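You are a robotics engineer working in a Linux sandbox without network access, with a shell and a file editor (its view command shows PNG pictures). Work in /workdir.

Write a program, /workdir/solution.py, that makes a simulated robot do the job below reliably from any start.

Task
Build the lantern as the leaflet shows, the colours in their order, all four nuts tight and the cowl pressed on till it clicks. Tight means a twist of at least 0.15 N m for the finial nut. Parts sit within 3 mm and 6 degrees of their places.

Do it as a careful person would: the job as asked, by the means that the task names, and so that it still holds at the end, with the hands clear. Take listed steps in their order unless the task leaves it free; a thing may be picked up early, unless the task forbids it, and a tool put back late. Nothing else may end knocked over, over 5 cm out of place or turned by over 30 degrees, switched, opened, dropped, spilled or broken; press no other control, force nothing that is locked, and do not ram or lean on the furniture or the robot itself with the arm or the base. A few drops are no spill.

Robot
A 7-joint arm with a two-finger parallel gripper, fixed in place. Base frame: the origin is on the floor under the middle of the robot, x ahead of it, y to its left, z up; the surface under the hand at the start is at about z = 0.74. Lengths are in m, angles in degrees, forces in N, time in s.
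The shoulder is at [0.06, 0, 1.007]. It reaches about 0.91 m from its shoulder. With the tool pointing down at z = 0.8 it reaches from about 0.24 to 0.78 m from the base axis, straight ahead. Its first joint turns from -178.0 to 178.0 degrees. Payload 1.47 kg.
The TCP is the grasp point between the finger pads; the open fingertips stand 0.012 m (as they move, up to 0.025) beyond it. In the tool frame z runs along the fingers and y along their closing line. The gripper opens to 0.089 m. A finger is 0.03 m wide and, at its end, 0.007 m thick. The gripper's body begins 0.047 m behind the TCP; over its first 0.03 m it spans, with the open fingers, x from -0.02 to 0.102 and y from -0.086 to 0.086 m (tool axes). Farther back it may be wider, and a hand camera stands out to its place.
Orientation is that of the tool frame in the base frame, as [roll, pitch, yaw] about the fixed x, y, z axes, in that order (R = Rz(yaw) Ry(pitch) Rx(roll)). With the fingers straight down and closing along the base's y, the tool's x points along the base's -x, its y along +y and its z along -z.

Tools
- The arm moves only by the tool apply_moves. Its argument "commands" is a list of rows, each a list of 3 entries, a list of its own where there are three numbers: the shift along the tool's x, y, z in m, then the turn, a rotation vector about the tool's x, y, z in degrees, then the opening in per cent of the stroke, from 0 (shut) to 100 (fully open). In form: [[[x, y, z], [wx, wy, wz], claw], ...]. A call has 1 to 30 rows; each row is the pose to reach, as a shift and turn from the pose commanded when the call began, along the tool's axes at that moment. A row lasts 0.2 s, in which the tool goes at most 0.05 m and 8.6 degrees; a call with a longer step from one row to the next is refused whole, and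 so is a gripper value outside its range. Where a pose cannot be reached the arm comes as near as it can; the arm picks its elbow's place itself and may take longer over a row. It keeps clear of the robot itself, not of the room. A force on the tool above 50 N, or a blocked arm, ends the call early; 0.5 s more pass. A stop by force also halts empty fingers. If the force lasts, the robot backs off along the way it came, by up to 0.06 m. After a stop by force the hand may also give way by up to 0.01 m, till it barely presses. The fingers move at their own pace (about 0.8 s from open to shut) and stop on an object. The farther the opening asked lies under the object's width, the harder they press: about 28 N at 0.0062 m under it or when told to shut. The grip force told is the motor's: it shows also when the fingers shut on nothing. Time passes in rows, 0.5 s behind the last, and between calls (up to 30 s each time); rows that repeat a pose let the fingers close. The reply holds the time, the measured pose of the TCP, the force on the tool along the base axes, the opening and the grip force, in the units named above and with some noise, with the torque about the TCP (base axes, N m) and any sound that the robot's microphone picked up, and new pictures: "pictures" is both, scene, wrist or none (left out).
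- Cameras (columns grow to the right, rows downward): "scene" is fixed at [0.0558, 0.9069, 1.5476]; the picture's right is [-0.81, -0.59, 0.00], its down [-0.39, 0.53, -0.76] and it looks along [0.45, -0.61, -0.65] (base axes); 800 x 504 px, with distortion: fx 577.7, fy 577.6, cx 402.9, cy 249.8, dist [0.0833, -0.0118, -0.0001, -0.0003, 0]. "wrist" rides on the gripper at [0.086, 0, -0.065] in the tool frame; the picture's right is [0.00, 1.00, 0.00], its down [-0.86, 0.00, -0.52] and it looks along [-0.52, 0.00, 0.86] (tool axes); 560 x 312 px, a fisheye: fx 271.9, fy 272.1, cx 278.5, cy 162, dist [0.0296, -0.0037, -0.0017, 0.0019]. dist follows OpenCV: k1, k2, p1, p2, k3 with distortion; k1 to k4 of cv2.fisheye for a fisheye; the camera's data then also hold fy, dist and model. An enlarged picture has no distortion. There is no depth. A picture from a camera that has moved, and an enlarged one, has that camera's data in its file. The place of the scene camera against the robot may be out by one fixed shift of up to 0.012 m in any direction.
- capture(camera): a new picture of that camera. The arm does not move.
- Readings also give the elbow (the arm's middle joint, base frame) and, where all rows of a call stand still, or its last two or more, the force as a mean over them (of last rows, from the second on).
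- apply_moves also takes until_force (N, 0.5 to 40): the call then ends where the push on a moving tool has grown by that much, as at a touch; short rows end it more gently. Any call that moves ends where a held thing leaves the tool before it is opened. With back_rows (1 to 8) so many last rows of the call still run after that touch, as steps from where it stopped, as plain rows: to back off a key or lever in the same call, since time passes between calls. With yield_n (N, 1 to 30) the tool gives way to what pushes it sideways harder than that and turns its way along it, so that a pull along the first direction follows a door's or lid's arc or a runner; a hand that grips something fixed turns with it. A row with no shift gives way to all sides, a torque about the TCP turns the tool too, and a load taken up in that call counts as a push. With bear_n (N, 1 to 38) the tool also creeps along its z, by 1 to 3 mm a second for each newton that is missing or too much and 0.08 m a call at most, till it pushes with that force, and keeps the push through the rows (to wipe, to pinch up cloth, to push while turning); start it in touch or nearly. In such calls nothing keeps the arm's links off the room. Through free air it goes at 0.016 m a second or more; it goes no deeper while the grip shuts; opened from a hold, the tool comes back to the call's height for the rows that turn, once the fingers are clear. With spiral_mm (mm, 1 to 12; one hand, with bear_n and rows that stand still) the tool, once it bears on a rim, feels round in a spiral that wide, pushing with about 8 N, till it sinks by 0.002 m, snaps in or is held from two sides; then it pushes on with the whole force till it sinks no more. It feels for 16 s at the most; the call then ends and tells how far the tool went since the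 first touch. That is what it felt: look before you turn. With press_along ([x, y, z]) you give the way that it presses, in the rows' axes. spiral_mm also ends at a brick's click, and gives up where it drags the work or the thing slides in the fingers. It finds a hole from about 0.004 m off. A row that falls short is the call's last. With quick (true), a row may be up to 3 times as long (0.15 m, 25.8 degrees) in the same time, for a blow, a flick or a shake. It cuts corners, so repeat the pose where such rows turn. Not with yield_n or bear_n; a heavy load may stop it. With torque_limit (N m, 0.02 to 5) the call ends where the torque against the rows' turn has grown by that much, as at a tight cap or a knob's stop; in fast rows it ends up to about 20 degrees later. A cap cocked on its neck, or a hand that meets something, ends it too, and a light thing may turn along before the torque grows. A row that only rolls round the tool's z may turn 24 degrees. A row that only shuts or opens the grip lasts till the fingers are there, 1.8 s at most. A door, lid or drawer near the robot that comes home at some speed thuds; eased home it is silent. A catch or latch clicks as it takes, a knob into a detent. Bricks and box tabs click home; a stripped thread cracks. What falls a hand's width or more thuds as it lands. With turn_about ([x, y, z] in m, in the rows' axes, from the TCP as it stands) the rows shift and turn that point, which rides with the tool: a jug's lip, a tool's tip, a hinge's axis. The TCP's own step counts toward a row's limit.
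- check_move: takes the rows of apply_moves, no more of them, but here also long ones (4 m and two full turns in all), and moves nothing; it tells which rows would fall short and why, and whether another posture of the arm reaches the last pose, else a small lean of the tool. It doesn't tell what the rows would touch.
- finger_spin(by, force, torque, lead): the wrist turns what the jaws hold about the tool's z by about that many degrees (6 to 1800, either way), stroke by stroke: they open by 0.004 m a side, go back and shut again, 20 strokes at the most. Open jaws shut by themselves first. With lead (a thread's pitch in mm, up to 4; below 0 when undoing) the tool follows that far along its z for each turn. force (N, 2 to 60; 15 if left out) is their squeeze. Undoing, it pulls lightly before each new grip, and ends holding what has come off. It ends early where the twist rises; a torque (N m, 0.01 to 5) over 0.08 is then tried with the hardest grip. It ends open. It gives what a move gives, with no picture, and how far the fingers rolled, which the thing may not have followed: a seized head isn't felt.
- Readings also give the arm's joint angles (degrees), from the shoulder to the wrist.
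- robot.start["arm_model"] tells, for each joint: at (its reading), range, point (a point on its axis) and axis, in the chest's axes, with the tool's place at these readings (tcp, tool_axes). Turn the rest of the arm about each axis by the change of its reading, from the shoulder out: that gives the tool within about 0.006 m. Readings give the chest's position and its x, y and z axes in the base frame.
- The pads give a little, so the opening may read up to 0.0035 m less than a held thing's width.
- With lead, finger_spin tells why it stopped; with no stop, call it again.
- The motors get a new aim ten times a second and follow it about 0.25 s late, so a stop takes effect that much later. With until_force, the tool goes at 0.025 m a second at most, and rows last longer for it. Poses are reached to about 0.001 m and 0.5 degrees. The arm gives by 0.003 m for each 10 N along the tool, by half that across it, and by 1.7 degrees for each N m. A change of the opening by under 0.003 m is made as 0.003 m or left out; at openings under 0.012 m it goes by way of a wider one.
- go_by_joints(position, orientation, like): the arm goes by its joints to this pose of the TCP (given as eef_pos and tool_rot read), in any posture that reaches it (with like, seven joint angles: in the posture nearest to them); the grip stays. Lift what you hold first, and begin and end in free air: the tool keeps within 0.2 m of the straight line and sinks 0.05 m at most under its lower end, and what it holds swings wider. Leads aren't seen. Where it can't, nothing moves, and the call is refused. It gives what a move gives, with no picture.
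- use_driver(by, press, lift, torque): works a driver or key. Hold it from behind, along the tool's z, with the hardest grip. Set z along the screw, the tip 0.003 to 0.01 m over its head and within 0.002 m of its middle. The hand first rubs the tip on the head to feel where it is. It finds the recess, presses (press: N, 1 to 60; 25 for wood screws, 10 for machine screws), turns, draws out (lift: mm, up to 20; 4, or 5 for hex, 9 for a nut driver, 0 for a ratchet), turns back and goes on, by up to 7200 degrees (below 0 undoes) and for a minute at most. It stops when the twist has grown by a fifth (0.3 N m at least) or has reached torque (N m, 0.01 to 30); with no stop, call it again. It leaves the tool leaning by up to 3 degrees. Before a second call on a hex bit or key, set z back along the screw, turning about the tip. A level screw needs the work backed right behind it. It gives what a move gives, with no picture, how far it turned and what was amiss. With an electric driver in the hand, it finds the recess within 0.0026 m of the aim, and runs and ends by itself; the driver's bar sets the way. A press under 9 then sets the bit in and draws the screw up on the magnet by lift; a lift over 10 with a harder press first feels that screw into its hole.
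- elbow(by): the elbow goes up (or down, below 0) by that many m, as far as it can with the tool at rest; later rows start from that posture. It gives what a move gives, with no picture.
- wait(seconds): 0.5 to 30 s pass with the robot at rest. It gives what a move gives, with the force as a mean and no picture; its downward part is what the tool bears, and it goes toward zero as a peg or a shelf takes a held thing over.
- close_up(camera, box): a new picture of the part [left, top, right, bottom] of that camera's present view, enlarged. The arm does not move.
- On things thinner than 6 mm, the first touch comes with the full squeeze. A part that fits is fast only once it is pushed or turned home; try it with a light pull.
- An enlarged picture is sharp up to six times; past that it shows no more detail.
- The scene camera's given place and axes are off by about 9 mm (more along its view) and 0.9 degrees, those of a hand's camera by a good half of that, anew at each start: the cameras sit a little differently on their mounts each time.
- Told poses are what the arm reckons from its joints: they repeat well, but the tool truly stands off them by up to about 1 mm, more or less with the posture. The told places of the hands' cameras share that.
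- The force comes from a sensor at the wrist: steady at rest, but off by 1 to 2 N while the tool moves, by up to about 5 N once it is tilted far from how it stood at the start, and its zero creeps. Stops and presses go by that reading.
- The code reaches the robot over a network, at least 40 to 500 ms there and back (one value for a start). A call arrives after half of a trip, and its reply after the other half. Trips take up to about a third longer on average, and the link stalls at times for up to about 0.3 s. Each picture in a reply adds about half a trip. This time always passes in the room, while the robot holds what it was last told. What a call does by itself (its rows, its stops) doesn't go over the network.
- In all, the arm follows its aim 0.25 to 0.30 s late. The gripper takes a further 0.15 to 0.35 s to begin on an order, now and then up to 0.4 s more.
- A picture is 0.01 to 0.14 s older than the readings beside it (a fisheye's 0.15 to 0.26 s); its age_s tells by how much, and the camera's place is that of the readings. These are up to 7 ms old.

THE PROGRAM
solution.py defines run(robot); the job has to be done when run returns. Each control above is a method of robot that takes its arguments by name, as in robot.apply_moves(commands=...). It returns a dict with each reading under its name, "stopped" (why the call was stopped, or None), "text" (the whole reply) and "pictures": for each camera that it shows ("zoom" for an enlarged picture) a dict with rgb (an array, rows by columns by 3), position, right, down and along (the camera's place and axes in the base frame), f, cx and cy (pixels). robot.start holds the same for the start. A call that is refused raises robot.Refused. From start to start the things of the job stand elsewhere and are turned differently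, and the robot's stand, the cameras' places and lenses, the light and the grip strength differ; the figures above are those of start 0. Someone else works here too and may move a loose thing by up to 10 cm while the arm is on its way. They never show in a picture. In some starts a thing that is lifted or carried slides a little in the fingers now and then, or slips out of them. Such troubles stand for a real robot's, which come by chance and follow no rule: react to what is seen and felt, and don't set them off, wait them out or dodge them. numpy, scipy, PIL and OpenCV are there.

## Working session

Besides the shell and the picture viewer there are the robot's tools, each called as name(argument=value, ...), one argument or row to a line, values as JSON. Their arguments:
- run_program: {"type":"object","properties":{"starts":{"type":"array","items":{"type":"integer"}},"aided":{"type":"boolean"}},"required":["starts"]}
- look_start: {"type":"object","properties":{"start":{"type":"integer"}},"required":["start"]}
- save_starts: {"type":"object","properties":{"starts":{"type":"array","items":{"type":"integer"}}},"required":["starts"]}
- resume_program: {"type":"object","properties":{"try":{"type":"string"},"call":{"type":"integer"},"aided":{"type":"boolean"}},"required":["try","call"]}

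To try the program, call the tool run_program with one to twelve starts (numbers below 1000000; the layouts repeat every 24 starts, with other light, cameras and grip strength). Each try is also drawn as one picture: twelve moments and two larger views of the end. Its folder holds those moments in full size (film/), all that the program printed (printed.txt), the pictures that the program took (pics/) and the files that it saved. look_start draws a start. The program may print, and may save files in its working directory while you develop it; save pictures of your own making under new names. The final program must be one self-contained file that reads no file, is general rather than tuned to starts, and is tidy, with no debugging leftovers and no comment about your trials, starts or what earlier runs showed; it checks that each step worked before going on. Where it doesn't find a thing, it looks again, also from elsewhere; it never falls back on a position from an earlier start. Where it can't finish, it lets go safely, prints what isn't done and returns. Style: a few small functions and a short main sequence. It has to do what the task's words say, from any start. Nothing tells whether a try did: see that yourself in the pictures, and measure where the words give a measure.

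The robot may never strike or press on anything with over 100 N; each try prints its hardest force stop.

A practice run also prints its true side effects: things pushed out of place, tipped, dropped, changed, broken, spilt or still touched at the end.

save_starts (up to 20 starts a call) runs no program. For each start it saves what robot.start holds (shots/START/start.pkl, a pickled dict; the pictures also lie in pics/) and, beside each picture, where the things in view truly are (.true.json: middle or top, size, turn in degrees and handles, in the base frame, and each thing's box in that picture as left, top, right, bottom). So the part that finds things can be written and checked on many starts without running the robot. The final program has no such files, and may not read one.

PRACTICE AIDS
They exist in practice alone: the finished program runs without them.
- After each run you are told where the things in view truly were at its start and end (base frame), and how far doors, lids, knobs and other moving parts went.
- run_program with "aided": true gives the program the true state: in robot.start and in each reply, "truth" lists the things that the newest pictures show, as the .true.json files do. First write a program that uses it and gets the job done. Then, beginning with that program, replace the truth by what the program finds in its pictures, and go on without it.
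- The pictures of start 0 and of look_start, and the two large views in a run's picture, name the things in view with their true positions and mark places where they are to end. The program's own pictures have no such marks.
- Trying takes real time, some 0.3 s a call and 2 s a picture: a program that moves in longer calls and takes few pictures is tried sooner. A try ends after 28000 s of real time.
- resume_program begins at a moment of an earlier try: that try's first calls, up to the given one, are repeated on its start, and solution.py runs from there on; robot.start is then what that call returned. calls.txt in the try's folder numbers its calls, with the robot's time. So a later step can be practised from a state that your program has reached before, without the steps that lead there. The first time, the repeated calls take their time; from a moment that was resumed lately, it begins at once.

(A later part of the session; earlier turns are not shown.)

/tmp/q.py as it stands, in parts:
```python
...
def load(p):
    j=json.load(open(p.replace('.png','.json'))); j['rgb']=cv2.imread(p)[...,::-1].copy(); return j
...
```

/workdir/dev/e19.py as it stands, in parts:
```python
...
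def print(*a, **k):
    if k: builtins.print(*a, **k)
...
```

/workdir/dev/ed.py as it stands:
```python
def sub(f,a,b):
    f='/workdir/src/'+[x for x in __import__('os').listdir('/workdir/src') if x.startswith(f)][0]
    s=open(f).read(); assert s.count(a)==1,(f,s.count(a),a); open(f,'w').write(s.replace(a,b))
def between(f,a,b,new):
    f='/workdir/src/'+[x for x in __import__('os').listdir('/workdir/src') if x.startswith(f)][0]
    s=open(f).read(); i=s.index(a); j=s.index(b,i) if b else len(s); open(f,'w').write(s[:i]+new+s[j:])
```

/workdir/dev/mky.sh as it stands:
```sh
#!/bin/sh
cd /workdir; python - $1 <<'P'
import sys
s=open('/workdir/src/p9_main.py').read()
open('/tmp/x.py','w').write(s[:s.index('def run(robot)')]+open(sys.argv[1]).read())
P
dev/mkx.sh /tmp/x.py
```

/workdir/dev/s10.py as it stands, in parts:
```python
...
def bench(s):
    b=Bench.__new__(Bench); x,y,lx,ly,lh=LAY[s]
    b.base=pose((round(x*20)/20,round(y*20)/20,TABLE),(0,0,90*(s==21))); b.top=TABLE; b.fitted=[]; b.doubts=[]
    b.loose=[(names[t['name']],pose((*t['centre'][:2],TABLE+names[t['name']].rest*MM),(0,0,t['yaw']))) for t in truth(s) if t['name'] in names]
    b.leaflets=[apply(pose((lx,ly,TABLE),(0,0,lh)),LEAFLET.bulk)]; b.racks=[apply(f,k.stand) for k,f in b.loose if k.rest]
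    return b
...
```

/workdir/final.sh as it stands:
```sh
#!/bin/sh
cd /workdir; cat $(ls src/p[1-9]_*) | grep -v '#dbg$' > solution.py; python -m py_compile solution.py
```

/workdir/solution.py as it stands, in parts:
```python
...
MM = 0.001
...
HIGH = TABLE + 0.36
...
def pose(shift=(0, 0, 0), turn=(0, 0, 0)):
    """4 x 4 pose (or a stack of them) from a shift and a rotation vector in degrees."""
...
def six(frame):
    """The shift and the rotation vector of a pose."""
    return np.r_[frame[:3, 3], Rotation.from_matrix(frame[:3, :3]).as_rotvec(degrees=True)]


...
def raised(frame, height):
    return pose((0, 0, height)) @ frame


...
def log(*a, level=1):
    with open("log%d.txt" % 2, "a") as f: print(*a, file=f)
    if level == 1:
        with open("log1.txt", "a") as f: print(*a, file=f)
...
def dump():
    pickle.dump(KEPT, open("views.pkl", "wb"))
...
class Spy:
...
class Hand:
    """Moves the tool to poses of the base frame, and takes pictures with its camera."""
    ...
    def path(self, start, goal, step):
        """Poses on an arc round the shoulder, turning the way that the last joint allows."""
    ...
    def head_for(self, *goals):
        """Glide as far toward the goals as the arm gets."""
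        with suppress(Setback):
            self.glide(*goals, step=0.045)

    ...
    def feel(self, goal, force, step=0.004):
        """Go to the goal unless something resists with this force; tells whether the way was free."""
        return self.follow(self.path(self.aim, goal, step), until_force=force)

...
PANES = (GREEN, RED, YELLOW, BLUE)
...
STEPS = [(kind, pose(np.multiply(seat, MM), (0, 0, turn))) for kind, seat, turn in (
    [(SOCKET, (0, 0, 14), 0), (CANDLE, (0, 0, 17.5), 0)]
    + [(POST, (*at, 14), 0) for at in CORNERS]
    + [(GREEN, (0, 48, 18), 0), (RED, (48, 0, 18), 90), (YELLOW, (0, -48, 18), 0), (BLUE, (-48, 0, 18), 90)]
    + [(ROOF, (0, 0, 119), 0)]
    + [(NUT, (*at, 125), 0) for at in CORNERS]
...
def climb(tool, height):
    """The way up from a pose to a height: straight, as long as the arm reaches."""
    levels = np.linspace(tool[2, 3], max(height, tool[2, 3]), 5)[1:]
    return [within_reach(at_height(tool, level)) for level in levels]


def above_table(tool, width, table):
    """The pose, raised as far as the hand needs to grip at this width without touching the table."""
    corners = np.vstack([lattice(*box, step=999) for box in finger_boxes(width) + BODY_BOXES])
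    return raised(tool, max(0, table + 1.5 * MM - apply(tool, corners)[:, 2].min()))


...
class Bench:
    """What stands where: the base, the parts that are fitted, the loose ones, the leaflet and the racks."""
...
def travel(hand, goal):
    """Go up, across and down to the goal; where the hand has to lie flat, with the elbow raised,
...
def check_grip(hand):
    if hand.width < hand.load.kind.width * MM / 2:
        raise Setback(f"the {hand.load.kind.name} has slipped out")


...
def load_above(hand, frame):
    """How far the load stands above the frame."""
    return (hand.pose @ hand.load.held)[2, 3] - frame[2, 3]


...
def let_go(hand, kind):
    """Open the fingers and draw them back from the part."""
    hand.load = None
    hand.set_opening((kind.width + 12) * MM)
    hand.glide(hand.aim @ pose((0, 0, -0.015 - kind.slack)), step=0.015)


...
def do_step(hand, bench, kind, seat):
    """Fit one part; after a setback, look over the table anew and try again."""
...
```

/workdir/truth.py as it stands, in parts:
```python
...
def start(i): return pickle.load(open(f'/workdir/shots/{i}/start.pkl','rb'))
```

```bash
cd /workdir && cat src/p4* && sed -n '/^def circle_base/,$p' src/p5*
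```

```text
# ---------------------------------------------------------------- the parts

@dataclass(eq=False)
class Kind:
    """What is known of a sort of part, in mm. Its frame stands at the middle of its foot, z up."""
    name: str
    looks: list                 # (material, points): what a survey sees at these points
    bulk: np.ndarray            # points that the hand has to keep clear of
    shape: list = None          # its edges, for edge_points
    period: float = 0           # it looks alike after this turn; 0 for a round part
    width: float = 0            # what it measures between the fingers
    band: tuple = None          # the heights between which the fingers touch it
    rest: float = 0             # how high its foot stands above the table where it is laid out
    stand: np.ndarray = None    # its share of the rack that it stands in
    lift: float = 10            # how far it has to go straight up to come free
    travel: float = 0           # how far above its seat it first meets the lantern
    proud: float = 0            # how far above its seat it stays till it is screwed or pressed home
    gap: float = 0              # how far apart the fingertips are when they press on its top
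    guises: tuple = ()          # (pose over the table, period, looks) for other ways in which it may be found
    leans: tuple = (0,)         # the angles from upright at which it can come to rest

    @property
    def slack(self):
        """How far it can slide in the fingers, in m."""
        return (self.band[1] - self.band[0]) * MM

    @property
    def height(self):
        return self.bulk[:, 2].max()

    @property
    def outline(self):
        return np.vstack([corners for _, _, corners in self.shape])

    def spot(self, frame, height):
        """The level pose under the middle of the part, at this height."""
        x, y, _ = apply(frame, np.array([[0, 0, self.height / 2]]))[0]
        return pose((x, y, height), (0, 0, heading(frame)))

    def resting(self, angle):
        """Its pose on a table at the origin, with its top leaning toward x by the angle."""
        frame = pose(turn=(0, angle, 0)) @ pose((0, 0, -self.height / 2))
        return raised(frame, -apply(frame, self.outline)[:, 2].min())


@dataclass
class Load:
    """A part in the fingers."""
    kind: Kind
    held: np.ndarray            # its pose in the tool's frame
    origin: np.ndarray          # where it was taken from


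def disc(radius, z):
    return np.vstack([ring(radius, z, count=12), ring(radius / 2, z, count=6)])


def border(half_x, half_y, z, step=20):
    points = lattice((-half_x, half_x), (-half_y, half_y), (z, z), step)
    return points[(np.abs(points[:, :2]) / MM > (half_x - 0.1, half_y - 0.1)).any(axis=1)]


def lathe(*profile, centre=(0, 0), count=32):
    """Points on a round body, from (radius, height) pairs."""
    return np.vstack([ring(radius, z, centre, count) for radius, z in profile])


def block(half_x, half_y, *heights):
    return np.vstack([oblong(half_x, half_y, z) for z in heights])


def pane(colour, tint):
    return Kind(colour + " pane", period=180, width=4, band=(70, 100), rest=12, lift=45, travel=100,
                looks=[(colour, lattice((-36, 36), (0, 0), (44, 92), 24)),
                       ("not " + colour, np.vstack([lattice((-48, 48), (0, 0), (68, 92), 96),
                                                    lattice((-36, 36), (0, 0), (108, 108), 24)])),
                       ("wood", lattice((-44, 44), (-16, 16), (12, 12), 88))],
                bulk=lattice((-41, 41), (-2, 2), (10, 100), 8), stand=lattice((-50, 50), (-25, 25), (20, 20), 8),
                shape=[("stump", np.array(tint), np.vstack([block(41.3, 1.8, 20, 98), oblong(39.7, 1.7, 99.5)])),
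                       ("top", ANY, oblong(39.7, 1.7, 99.5))])


# Changes of colour across an edge, from outside to inside.
ANY, DARKER = np.zeros(3), np.full(3, -0.58)
WARMER, CREAMIER = np.array([0.6, 0.2, -0.8]), np.array([0.75, 0.3, -0.55])

CORNERS = [(48, 48), (48, -48), (-48, 48), (-48, -48)]
RECESSES = [("top", DARKER, ring(23.14, 18))] + [("top", DARKER, oblong(10.38, 10.38, 18, at)) for at in CORNERS]
ROD_TIPS = [("stump", WARMER, lathe((3, 120), (3, 132), (2, 134), centre=at, count=16)) for at in CORNERS]
LEANING = pose(turn=(0, 30, 0))
STANDING_POST = [("black", lattice((0, 0), (0, 0), (10, 100), 30)), ("not black", ring(24, 100, count=12))]
LYING_POST = [("black", lattice((-4, -4), (0, 0), (6, 99), 16)), ("black", lattice((0, 0), (-6, 6), (6, 99), 16)),
              ("not black", lattice((-4, -4), (-24, 24), (5, 100), 48)),
              ("not black", lattice((-4, -4), (0, 0), (-18, 123), 141))]

LEAFLET = Kind("leaflet", period=360, bulk=apply(LEANING, lattice((0, 0), (-210, 210), (0, 297), 10)),
               looks=[("paper", apply(LEANING, lattice((0, 0), (-200, 200), (8, 8), 20))),
                      ("table", lattice((-15, -15), (-200, 200), (0, 0), 40)),
                      ("table", lattice((20, 40), (-235, 235), (0, 0), 470))])
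BASE = Kind("base", period=90, shape=[("solid", DARKER, block(74.8, 74.8, 0, 10))],
            looks=[("black", border(66, 66, 16)), ("black", disc(40, 16)), ("not black", border(85, 85, 16))],
            bulk=np.vstack([lattice((-75, 75), (-75, 75), (18, 18), 8)]
                           + [ring(3, z, at, 6) for at in CORNERS for z in range(22, 135, 8)]))
SOCKET = Kind("socket", width=44.5, band=(6.5, 20), travel=4, gap=30, leans=(0, 90, 180),
              looks=[("brass", ring(17, 16, count=12)), ("table", ring(33, 4, count=12))],
              bulk=lathe((22.3, 0), (22.3, 10), (22.3, 20)),
              shape=[("solid", WARMER, lathe((21.3, 0), (22.3, 1), (22.3, 19.2))), ("top", ANY, ring(21.9, 19.7)),
                     ("top", DARKER, ring(19.3, 19.7)), ("under", ANY, ring(21.5, 0.2))])
CANDLE = Kind("candle", width=37, band=(21, 43), travel=17, gap=13, leans=(0, 90),
              looks=[("wax", disc(12, 40)), ("table", ring(36, 24, count=12))],
              bulk=lathe((18.5, 0), (18.5, 15), (18.5, 30), (18.5, 45), (1, 54)),
              shape=[("solid", CREAMIER, lathe((17.1, 0), (18.5, 1.4), (18.5, 42.3), (16, 45)))])
POST = Kind("post", period=90, width=20, band=(72, 105), rest=25, lift=45, travel=120, gap=12, leans=(0, 70, 90),
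            looks=STANDING_POST + [("wood", ring(22, 0, count=12))],
            guises=[(pose(), 0, STANDING_POST)]
            + [(pose((-0.0525, 0, z), (0, 90, 0)), 180, LYING_POST) for z in (0.01, 0.035)],
            bulk=lattice((-10, 10), (-10, 10), (0, 105), 10),
            stand=np.vstack([lattice((-30, 30), (-30, 30), (0, 0), 8), lathe((3, 12), (3, 24), (3, 35), count=4)]),
            shape=[("solid", DARKER, np.vstack([oblong(9, 9, 0), block(10, 10, 1, 105)])),
                   ("top", DARKER, oblong(3.4, 3.4, 105))])
GREEN, RED = pane("green", (-0.58, 0.79, -0.21)), pane("red", (0.8, -0.53, -0.27))
YELLOW, BLUE = pane("yellow", (0.46, 0.36, -0.82)), pane("blue", (-0.47, -0.35, 0.82))
PANES = (GREEN, RED, YELLOW, BLUE)
ROOF = Kind("roof", period=90, width=32, band=(31, 52), travel=16, leans=(0, 15),
            looks=[("copper", border(62, 62, 4)), ("table", border(80, 80, 4))],
            guises=[(pose((0, 0, 0.03), (0, 4, 0)), 90,
                     [("copper", border(62, 62, 4)), ("not copper", border(80, 80, 4))])],
            bulk=np.vstack([lattice((-70, 70), (-70, 70), (6, 6), 8), lathe((28, 16), (16, 28), (16, 40), (16, 52))]
                           + [border(70, 70, z, 10) for z in range(-100, 0, 10)]),
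            shape=[("solid", WARMER, block(70, 70, 0, 5)), ("top", DARKER, ring(12.85, 52))]
            + [("top", DARKER, ring(3.8, 5, at, 16)) for at in CORNERS])
NUT = Kind("nut", width=24.6, band=(1.5, 11), travel=10, proud=6.2, leans=(0, 90, 180),
           looks=[("brass", disc(6, 12)), ("table", ring(20, 4, count=12))],
           bulk=lathe((12.3, 0), (12.3, 11), (3, 19)),
           shape=[("solid", WARMER,
                   lathe((12.3, 0), (12.3, 10.9), (9.7, 14.9), (7.9, 16.6), (5.6, 17.8), (2.9, 18.6))),
                  ("under", DARKER, ring(3.2, 0))])
COWL = Kind("cowl", width=41.6, band=(2, 15), travel=10, proud=1.5, leans=(0, 90, 144, 180),
            looks=[("copper", ring(14, 16, count=12)), ("table", ring(31, 4, count=12))],
            bulk=lathe((21, 0), (21, 14), (4, 27)),
            shape=[("solid", WARMER, lathe((20.4, 0), (20.8, 14.1))), ("top", ANY, ring(20.8, 14.1)),
                   ("top", ANY, ring(3.2, 26.9, count=16)), ("under", ANY, ring(16.2, 0))])

# The leaflet's steps: each part with its seat on the base; x points away from the robot, y to the left.
STEPS = [(kind, pose(np.multiply(seat, MM), (0, 0, turn))) for kind, seat, turn in (
    [(SOCKET, (0, 0, 14), 0), (CANDLE, (0, 0, 17.5), 0)]
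    + [(POST, (*at, 14), 0) for at in CORNERS]
    + [(GREEN, (0, 48, 18), 0), (RED, (48, 0, 18), 90), (YELLOW, (0, -48, 18), 0), (BLUE, (-48, 0, 18), 90)]
    + [(ROOF, (0, 0, 119), 0)]
    + [(NUT, (*at, 125), 0) for at in CORNERS]
    + [(COWL, (0, 0, 161), 0)])]


def circle_base(hand, base):
    """Close pictures from all round the base."""
    centre, bearing, views = raised(base, 0.04)[:3, 3], to_polar(base)[0], []
    for distance, roll, tilt, aside in ((0.34, 0, 25, 0), (0.29, 0, 0, 0.12), (0.28, -45, 0, 0), (0.28, -135, 0, 0),
                                        (0.36, -90, 0, 0), (0.29, 0, 0, -0.12), (0.28, 45, 0, 0), (0.28, 135, 0, 0)):
        hand.head_for(viewpoint(centre, distance, bearing + roll, tilt) @ pose((0, aside, 0)))
        views.append(hand.look(apply(base, np.vstack([oblong(85, 85, 10), oblong(55, 55, 134)]))))
    return views


def calibrate(hand, base, far_views):
    """Find out how the camera truly sits on the hand, from views of the base; returns the base's pose."""
    views = circle_base(hand, base)

    def frames(values, view):
        return base @ nudge(values[:6]), view.frame @ nudge(values[6:])

    spread = np.array([0.02, 0.02, 0.0005, 0.1, 0.1, 5, 0.01, 0.01, 0.01, 0.6, 0.6, 0.6])
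    values, _ = fit_edges(far_views, BASE.shape, frames, np.zeros(12), spread, (9, 5))
    values, _ = fit_edges(views, BASE.shape, frames, values, spread, (30, 15, 8))
    values, support = fit_edges(views, RECESSES + ROD_TIPS, frames, values, spread, (14, 8, 5, 3, 3, 2))
    log("calibrated", (values * np.tile([1000] * 3 + [1] * 3, 2)).round(2), "%.2f" % support, six(base @ nudge(values[:6])).round(4))  #dbg
    if support < 0.4:
        raise Setback("the base did not show clearly")
    hand.camera_fix = hand.camera_fix @ nudge(values[6:])
    return base @ nudge(values[:6])
```

```bash
cd /workdir && python - <<'P'
import sys; sys.path.insert(0,'/workdir/dev')
from ed import sub
sub('p7',"base if support > 0.4 else self.base, False","base if support > 0.25 else self.base, False")
sub('p8','''    """Put the load down, but keep the hand off the table."""
    kind = hand.load.kind
    tool = above_table(raised(frame, -0.005) @ inv(hand.load.held), kind.width * MM, bench.top)
    travel(hand, raised(tool, kind.lift * MM + kind.slack + 0.008))
    check_grip(hand)
    hand.feel(tool, 4)
    log("  set down", (six(inv(frame) @ hand.pose @ hand.load.held) * ([1000] * 3 + [1] * 3)).round(1), hand.reply["wrist_force"], hand.reply["joint angles"])  #dbg
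    let_go(hand, kind)
''','''    """Put the load down, but keep the hand off the table; a pane is tried to each side till it finds its slot."""
    kind = hand.load.kind
    for aside in (0, 1, -1, 2, -2, 3, -3, 0):
        place = raised(frame @ pose((0, aside * MM, 0)), -0.005)
        tool = above_table(place @ inv(hand.load.held), kind.width * MM, bench.top)
        travel(hand, raised(tool, kind.lift * MM + kind.slack + 0.008))
        check_grip(hand)
        hand.feel(tool, 4)
        log("  set down", (six(inv(frame) @ hand.pose @ hand.load.held) * ([1000] * 3 + [1] * 3)).round(1), hand.reply["wrist_force"], hand.reply["joint angles"])  #dbg
        if kind not in PANES or load_above(hand, frame) < 0.008:
            break
    let_go(hand, kind)
''')
P
cat > dev/e24.py <<'P'

real_insert = insert
SEEN = set()
def insert(hand, bench, seat):
    n, kind = len(bench.fitted), hand.load.kind
    if n not in SEEN and n in PUSH:
        SEEN.add(n)
        change = np.r_[RNG.normal(size=2), 0]; change *= RNG.uniform(6, 9) * MM / norm(change)
        wrong = pose(change, (0, 0, RNG.uniform(-3, 3)))
        log("  NOTE fake push", (six(wrong) * ([1000] * 3 + [1] * 3)).round(2))
        seat = bench.base @ wrong @ inv(bench.base) @ seat; bench.base = bench.base @ wrong
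    return real_insert(hand, bench, seat)

def run(robot):
    global RNG, PUSH
    robot = Spy(robot)
    hand = Hand(robot); bench = Bench(hand)
    RNG = np.random.default_rng(int(abs(robot.start["pictures"]["scene"]["f"]) * 1000) + int(abs(robot.start["eef_pos"][1]) * 1e4))
    PUSH = {int(RNG.integers(6, 8)), int(RNG.integers(8, 10)), 10}
    try:
        for kind, seat in STEPS[:11]:
            do_step(hand, bench, kind, seat)
    except Exception:
        log("GAVE UP"); log(traceback.format_exc())
    hand.head_for(*climb(hand.aim, HIGH))
    dump()
P
dev/mky.sh dev/e24.py && python -m py_compile solution.py && echo ok && sed -n '/^def climb/,/^def /p' src/p*
```

```text
ok
def climb(tool, height):
    """The way up from a pose to a height: straight, as long as the arm reaches."""
    levels = np.linspace(tool[2, 3], max(height, tool[2, 3]), 5)[1:]
    return [within_reach(at_height(tool, level)) for level in levels]


def above_table(tool, width, table):
```

run_program(
  starts=[85,86,88,89],
  aided=true,
)

```text
start 85: the program ran to its end; ended at 1218 s after 575 calls; force stops 0; side effects: none; picture: runs/058_start85/film.png
truly, at the start (base frame, m): candle socket middle [0.365, 0.311, 0.75], turned 170.0 degrees; votive candle middle [0.286, 0.035, 0.767], turned -31.0 degrees; corner post middle [0.687, 0.083, 0.818], turned -83.0 degrees; blue pane middle [0.489, 0.432, 0.802], turned -78.0 degrees; corner post middle [0.695, 0.023, 0.818], turned -83.0 degrees; yellow pane middle [0.391, 0.412, 0.802], turned -78.0 degrees; corner post middle [0.703, -0.036, 0.818], turned -83.0 degrees; red pane middle [0.538, 0.443, 0.802], turned -78.0 degrees; corner post middle [0.71, -0.096, 0.818], turned -83.0 degrees; green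 pane middle [0.44, 0.422, 0.802], turned -78.0 degrees; lantern roof middle [0.595, 0.611, 0.766], turned 12.0 degrees; finial nut middle [0.511, 0.086, 0.749], turned 125.0 degrees; finial nut middle [0.647, 0.181, 0.749], turned 36.0 degrees; finial nut middle [0.371, 0.114, 0.749], turned -121.0 degrees; finial nut middle [0.495, -0.032, 0.749], turned -141.0 degrees; chimney cowl middle [0.367, 0.04, 0.753], turned 0.0 degrees
truly, at the end (base frame, m): votive candle middle [0.501, 0.2, 0.785], turned -32.0 degrees; corner post middle [0.549, 0.248, 0.807], turned -180.0 degrees; blue pane middle [0.453, 0.2, 0.809], turned -90.0 degrees; corner post middle [0.452, 0.248, 0.807], turned 0.0 degrees; corner post middle [0.452, 0.152, 0.807], turned 180.0 degrees; green pane middle [0.5, 0.248, 0.809], turned 180.0 degrees; lantern roof middle [0.5, 0.2, 0.885], turned 0.0 degrees; finial nut middle [0.511, 0.086, 0.749], turned 125.0 degrees; finial nut middle [0.647, 0.181, 0.749], turned 36.0 degrees; finial nut middle [0.371, 0.114, 0.749], turned -121.0 degrees; finial nut middle [0.495, -0.032, 0.749], turned -141.0 degrees; chimney cowl middle [0.367, 0.04, 0.753], turned 0.0 degrees; lantern base middle [0.5, 0.2, 0.807], turned -90.0 degrees; slotted block middle [0.467, 0.428, 0.756], turned -78.0 degrees; post block middle [0.699, -0.006, 0.77], turned -83.0 degrees
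Setback with the post: the arm was stopped: stopped in row 14: the held thing left the tool; the commanded pose is now the measured one
Setback with the green pane: the green pane does not go into its seat
Setback with the blue pane: the blue pane does not go into its seat
Setback with the roof: the roof does not go into its seat

start 86: the program ran to its end; ended at 813 s after 432 calls; force stops 0; side effects: none; picture: runs/058_start86/film.png
truly, at the start (base frame, m): candle socket middle [0.333, 0.311, 0.75], turned -143.0 degrees; votive candle middle [0.329, 0.224, 0.767], turned -116.0 degrees; corner post middle [0.691, 0.132, 0.818], turned -89.0 degrees; blue pane middle [0.482, 0.424, 0.802], turned -87.0 degrees; corner post middle [0.692, 0.072, 0.818], turned -89.0 degrees; yellow pane middle [0.382, 0.419, 0.802], turned -87.0 degrees; corner post middle [0.692, 0.012, 0.818], turned -89.0 degrees; red pane middle [0.532, 0.427, 0.802], turned -87.0 degrees; corner post middle [0.693, -0.048, 0.818], turned -89.0 degrees; green pane middle [0.432, 0.421, 0.802], turned -87.0 degrees; lantern roof middle [0.484, 0.658, 0.766], turned -84.0 degrees; finial nut middle [0.625, -0.093, 0.749], turned -17.0 degrees; finial nut middle [0.525, -0.147, 0.749], turned 31.0 degrees; finial nut middle [0.505, -0.062, 0.749], turned 96.0 degrees; finial nut middle [0.426, 0.046, 0.749], turned -179.0 degrees; chimney cowl middle [0.425, -0.086, 0.753], turned -172.0 degrees
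truly, at the end (base frame, m): candle socket middle [0.5, 0.25, 0.764], turned 127.0 degrees; votive candle middle [0.501, 0.25, 0.785], turned -146.0 degrees; corner post middle [0.452, 0.202, 0.807], turned -90.0 degrees; blue pane middle [0.482, 0.424, 0.802], turned -87.0 degrees; corner post middle [0.452, 0.298, 0.807], turned -90.0 degrees; yellow pane middle [0.389, 0.264, 0.753], turned -158.0 degrees; corner post middle [0.548, 0.298, 0.807], turned 180.0 degrees; red pane middle [0.548, 0.25, 0.809], turned -90.0 degrees; corner post middle [0.548, 0.202, 0.807], turned -90.0 degrees; green pane middle [0.5, 0.298, 0.809], turned -180.0 degrees; lantern roof middle [0.484, 0.658, 0.766], turned -84.0 degrees; finial nut middle [0.625, -0.093, 0.749], turned -17.0 degrees; finial nut middle [0.525, -0.147, 0.749], turned 31.0 degrees; finial nut middle [0.505, -0.062, 0.749], turned 96.0 degrees; finial nut middle [0.426, 0.046, 0.749], turned -179.0 degrees; chimney cowl middle [0.425, -0.086, 0.753], turned -172.0 degrees
Setback with the post: the arm was stopped: stopped in row 12: the held thing left the tool; the commanded pose is now the measured one
Setback with the green pane: the green pane does not go into its seat
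Setback with the yellow pane: the arm was stopped: stopped in row 17: the held thing left the tool; the commanded pose is now the measured one
Setback with the yellow pane: no yellow pane was found
Setback with the yellow pane: no yellow pane was found
Setback with the yellow pane: no yellow pane was found
Setback with the yellow pane: no yellow pane was found
Setback with the yellow pane: no yellow pane was found
Setback with the yellow pane: no yellow pane was found
Setback with the yellow pane: no yellow pane was found
Setback with the yellow pane: no yellow pane was found
Setback with the yellow pane: no yellow pane was found

start 88: the program ran to its end; ended at 1356 s after 530 calls; force stops 0; side effects: none; picture: runs/058_start88/film.png
truly, at the start (base frame, m): candle socket middle [0.716, 0.047, 0.75], turned -44.0 degrees; votive candle middle [0.412, -0.367, 0.767], turned -93.0 degrees; corner post middle [0.665, -0.089, 0.818], turned -89.0 degrees; blue pane middle [0.641, 0.327, 0.802], turned -100.0 degrees; corner post middle [0.666, -0.149, 0.818], turned -89.0 degrees; yellow pane middle [0.542, 0.345, 0.802], turned -100.0 degrees; corner post middle [0.668, -0.209, 0.818], turned -89.0 degrees; red pane middle [0.69, 0.318, 0.802], turned -100.0 degrees; corner post middle [0.669, -0.269, 0.818], turned -89.0 degrees; green pane middle [0.591, 0.336, 0.802], turned -100.0 degrees; lantern roof middle [0.52, 0.513, 0.766], turned -8.0 degrees; finial nut middle [0.548, -0.1, 0.749], turned 133.0 degrees; finial nut middle [0.591, -0.05, 0.749], turned 111.0 degrees; finial nut middle [0.416, 0.175, 0.749], turned -61.0 degrees; finial nut middle [0.755, -0.333, 0.749], turned -34.0 degrees; chimney cowl middle [0.544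, -0.183, 0.753], turned -165.0 degrees
truly, at the end (base frame, m): corner post middle [0.599, 0.148, 0.807], turned 0.0 degrees; blue pane middle [0.502, 0.1, 0.809], turned -90.0 degrees; corner post middle [0.599, 0.052, 0.807], turned 0.0 degrees; corner post middle [0.502, 0.148, 0.807], turned 1.0 degrees; corner post middle [0.502, 0.052, 0.807], turned -90.0 degrees; green pane middle [0.55, 0.149, 0.809], turned -180.0 degrees; lantern roof middle [0.55, 0.1, 0.885], turned -90.0 degrees; finial nut middle [0.548, -0.1, 0.749], turned 133.0 degrees; finial nut middle [0.591, -0.05, 0.749], turned 111.0 degrees; finial nut middle [0.416, 0.175, 0.749], turned -61.0 degrees; finial nut middle [0.755, -0.333, 0.749], turned -34.0 degrees; chimney cowl middle [0.544, -0.183, 0.753], turned -165.0 degrees; lantern base middle [0.55, 0.1, 0.807], turned -90.0 degrees; slotted block middle [0.614, 0.332, 0.756], turned -100.0 degrees
Setback with the red pane: the red pane does not go into its seat
Setback with the yellow pane: the yellow pane does not go into its seat
Setback with the roof: the roof does not go into its seat

start 89: the program ran to its end; ended at 1266 s after 569 calls; force stops 0; side effects: none; picture: runs/058_start89/film.png
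truly, at the start (base frame, m): candle socket middle [0.406, -0.06, 0.75], turned -9.0 degrees; votive candle middle [0.417, 0.206, 0.767], turned 42.0 degrees; corner post middle [0.692, 0.117, 0.818], turned -113.0 degrees; blue pane middle [0.471, 0.451, 0.802], turned -81.0 degrees; corner post middle [0.669, 0.061, 0.818], turned -113.0 degrees; yellow pane middle [0.372, 0.436, 0.802], turned -81.0 degrees; corner post middle [0.645, 0.006, 0.818], turned -113.0 degrees; red pane middle [0.521, 0.459, 0.802], turned -81.0 degrees; corner post middle [0.622, -0.049, 0.818], turned -113.0 degrees; green pane middle [0.422, 0.444, 0.802], turned -81.0 degrees; lantern roof middle [0.542, 0.681, 0.766], turned 104.0 degrees; finial nut middle [0.676, 0.239, 0.749], turned 104.0 degrees; finial nut middle [0.369, 0.279, 0.749], turned 115.0 degrees; finial nut middle [0.451, -0.195, 0.749], turned -11.0 degrees; finial nut middle [0.733, -0.187, 0.749], turned -163.0 degrees; chimney cowl middle [0.532, -0.134, 0.753], turned -64.0 degrees
truly, at the end (base frame, m): votive candle middle [0.551, 0.25, 0.785], turned 27.0 degrees; corner post middle [0.502, 0.202, 0.807], turned -89.0 degrees; blue pane middle [0.502, 0.25, 0.809], turned -90.0 degrees; corner post middle [0.502, 0.298, 0.807], turned 180.0 degrees; corner post middle [0.598, 0.202, 0.807], turned -180.0 degrees; corner post middle [0.598, 0.298, 0.807], turned -180.0 degrees; green pane middle [0.551, 0.299, 0.809], turned -180.0 degrees; lantern roof middle [0.55, 0.251, 0.885], turned 0.0 degrees; finial nut middle [0.676, 0.239, 0.749], turned 104.0 degrees; finial nut middle [0.369, 0.279, 0.749], turned 115.0 degrees; finial nut middle [0.451, -0.195, 0.749], turned -11.0 degrees; finial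 nut middle [0.733, -0.187, 0.749], turned -163.0 degrees; chimney cowl middle [0.532, -0.134, 0.753], turned -64.0 degrees; lantern base middle [0.55, 0.25, 0.807], turned -90.0 degrees; slotted block middle [0.449, 0.448, 0.756], turned -81.0 degrees; post block middle [0.657, 0.034, 0.77], turned -113.0 degrees
Setback with the socket: the socket has been moved
Setback with the green pane: the green pane does not go into its seat
Setback with the blue pane: the blue pane does not go into its seat
Setback with the roof: the roof does not go into its seat
```

```bash
cd /workdir && cat dev/drops.py | head -30; ls runs | wc -l; grep -h -A4 "SETBACK the arm was stopped" runs/058_start86/log1.txt | cut -c1-260 | head; echo; for d in runs/0[3-5]*; do if [ -f $d/printed.txt ]; then grep -H "left the tool\|slipped" $d/printed.txt; fi; done | sed 's/printed.txt:Setback with//; s/the arm was stopped: stopped in//; s/the held thing.*//' | awk '{print $3,$4}' | sed 's/ row//' | sort | uniq -c; echo; for d in runs/0[3-5]*; do grep -H "left the tool\|slipped" $d/printed.txt 2>/dev/null; done | grep pane | cut -c1-130; ls -d runs/0[3-5]* | wc -l
```

```text
import glob,re,sys
for d in sorted(glob.glob('runs/%s_*'%sys.argv[1])):
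    print('==',d[5:]); cur=None
    for l in open(d+'/log1.txt').read().splitlines()+['END']:
        if re.match(r'^[A-Z ]+$',l) and not l.startswith(' '):
            if cur and (len(cur)>4 or 'DONE' not in cur or '-v' in sys.argv): print(' | '.join(cur))
            cur=[l.lower()]; first=True
        elif cur is None: pass
        elif l.startswith('SETBACK'): cur.append(re.sub(r'the |; .*| [\d.]+ (None|thud).*','',l[8:])[:50])
        elif l.startswith('  TRUTH') and first:
            first=False
            t=[(a,b) for a,b in re.findall(r"\[([-\d., ]+)\], (\d+)",l)]
            t=[x for x in t if x[1]!='0' or x[0].split(', ')[2] not in ('0.818','0.807','0.875','0.749')] or [('plain','')]
            cur.append(';'.join('%s %s'%x for x in t))
        elif l.startswith(('  DONE','  LOST')): cur.append(l.strip()[:4])
156
SETBACK the arm was stopped: stopped in row 12: the held thing left the tool; the commanded pose is now the measured one 0.0 thud t 210 [ 565.  225. 1026.] [-125.  152.  165.]
  TRUTH [('corner post', [0.691, 0.132, 0.818], 0), ('corner post', [0.6, 0.192, 0.793], 0), ('corner post', [0.548, 0.298, 0.807], 0), ('corner post', [0.548, 0.202, 0.807], 0)]
  inspect #34 [116] [597.8 192.6 740.1] sup 0.62 t 244 err [-2.2  0.6 -0.4] tilt 0/0 dyaw -0.2
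  grasp price 0.8 roll -58 tilt 0 lean 0
  near #36 [118] [598.  192.1 739.8] sup 0.47 t 249 err [-2.   0.1 -0.7] tilt 0/0 dyaw 0.0
--
SETBACK the arm was stopped: stopped in row 17: the held thing left the tool; the commanded pose is now the measured one 0.0 thud t 623 [ 495.  209. 1024.] [ 113. -208.  177.]
  TRUTH [('yellow pane', [0.389, 0.264, 0.753], 94)]
SETBACK no yellow pane was found 0.0119 None t 643 [ 429. -292. 1100.] None
  TRUTH [('yellow pane', [0.389, 0.264, 0.753], 94)]

      1 cowl:
      1 green pane:
     13 nut:
     10 post:
      1 red pane:
      4 roof:
      1 socket:
      3 yellow pane:

runs/034_start25/printed.txt:Setback with the yellow pane: the arm was stopped: stopped in row 6: the held thing left the tool; th
runs/040_start48/printed.txt:Setback with the yellow pane: the arm was stopped: stopped in row 5: the held thing left the tool; th
runs/046_start77/printed.txt:Setback with the red pane: the arm was stopped: stopped in row 5: the held thing left the tool; the c
runs/057_start86/printed.txt:Setback with the green pane: the arm was stopped: stopped in row 5: the held thing left the tool; the
runs/058_start86/printed.txt:Setback with the yellow pane: the arm was stopped: stopped in row 17: the held thing left the tool; t
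99
```

View /workdir/runs/058_start86/film.png

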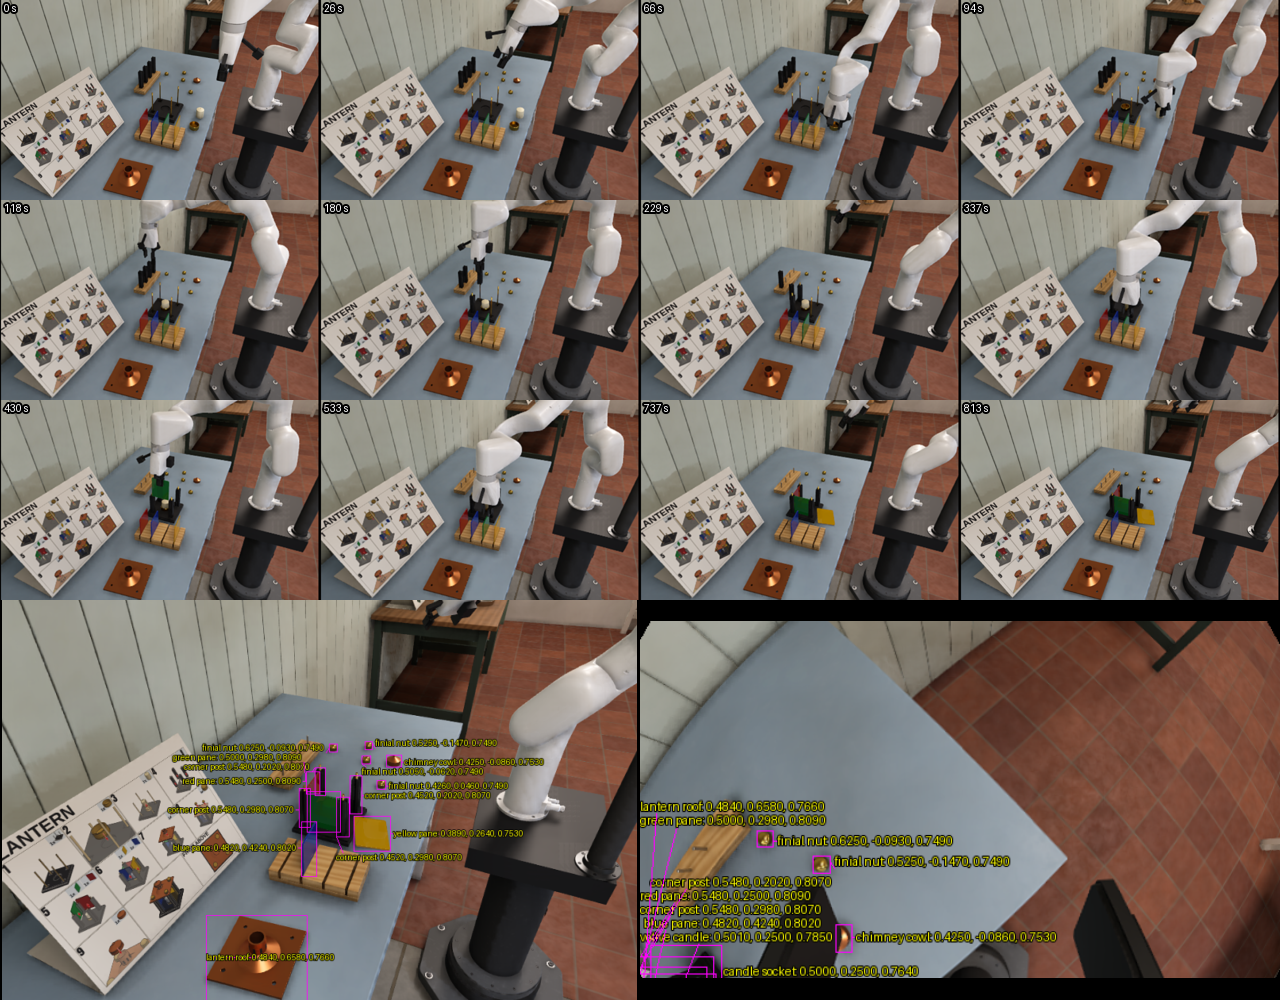

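```bash
cd /workdir && ./final.sh && awk 'length>120{print FILENAME": "FNR}' solution.py; grep -n "log(\|note(hand\|Spy\|#dbg\|keep(\|dump(\|traceback" solution.py; python -m pyflakes solution.py 2>&1 | head; wc -l solution.py; cp solution.py /tmp/final_b.py; rm -rf /tmp/src_b; cp -r src /tmp/src_b; python - <<'P'
import re,ast
s=open('/workdir/solution.py').read()
t=ast.parse(s)
names=[n.name for n in ast.walk(t) if isinstance(n,(ast.FunctionDef,ast.ClassDef))]
for n in t.body:
    if isinstance(n,ast.Assign):
        names+=[x.id for tg in n.targets for x in ast.walk(tg) if isinstance(x,ast.Name)]
print([n for n in names if len(re.findall(r'\b'+n+r'\b',s))<2])
P
```

```text
611:    return np.log(cv2.GaussianBlur(view.rgb + np.float32(8), (0, 0), 0.7))
python3.13: No module named pyflakes
1297 solution.py
[]
```

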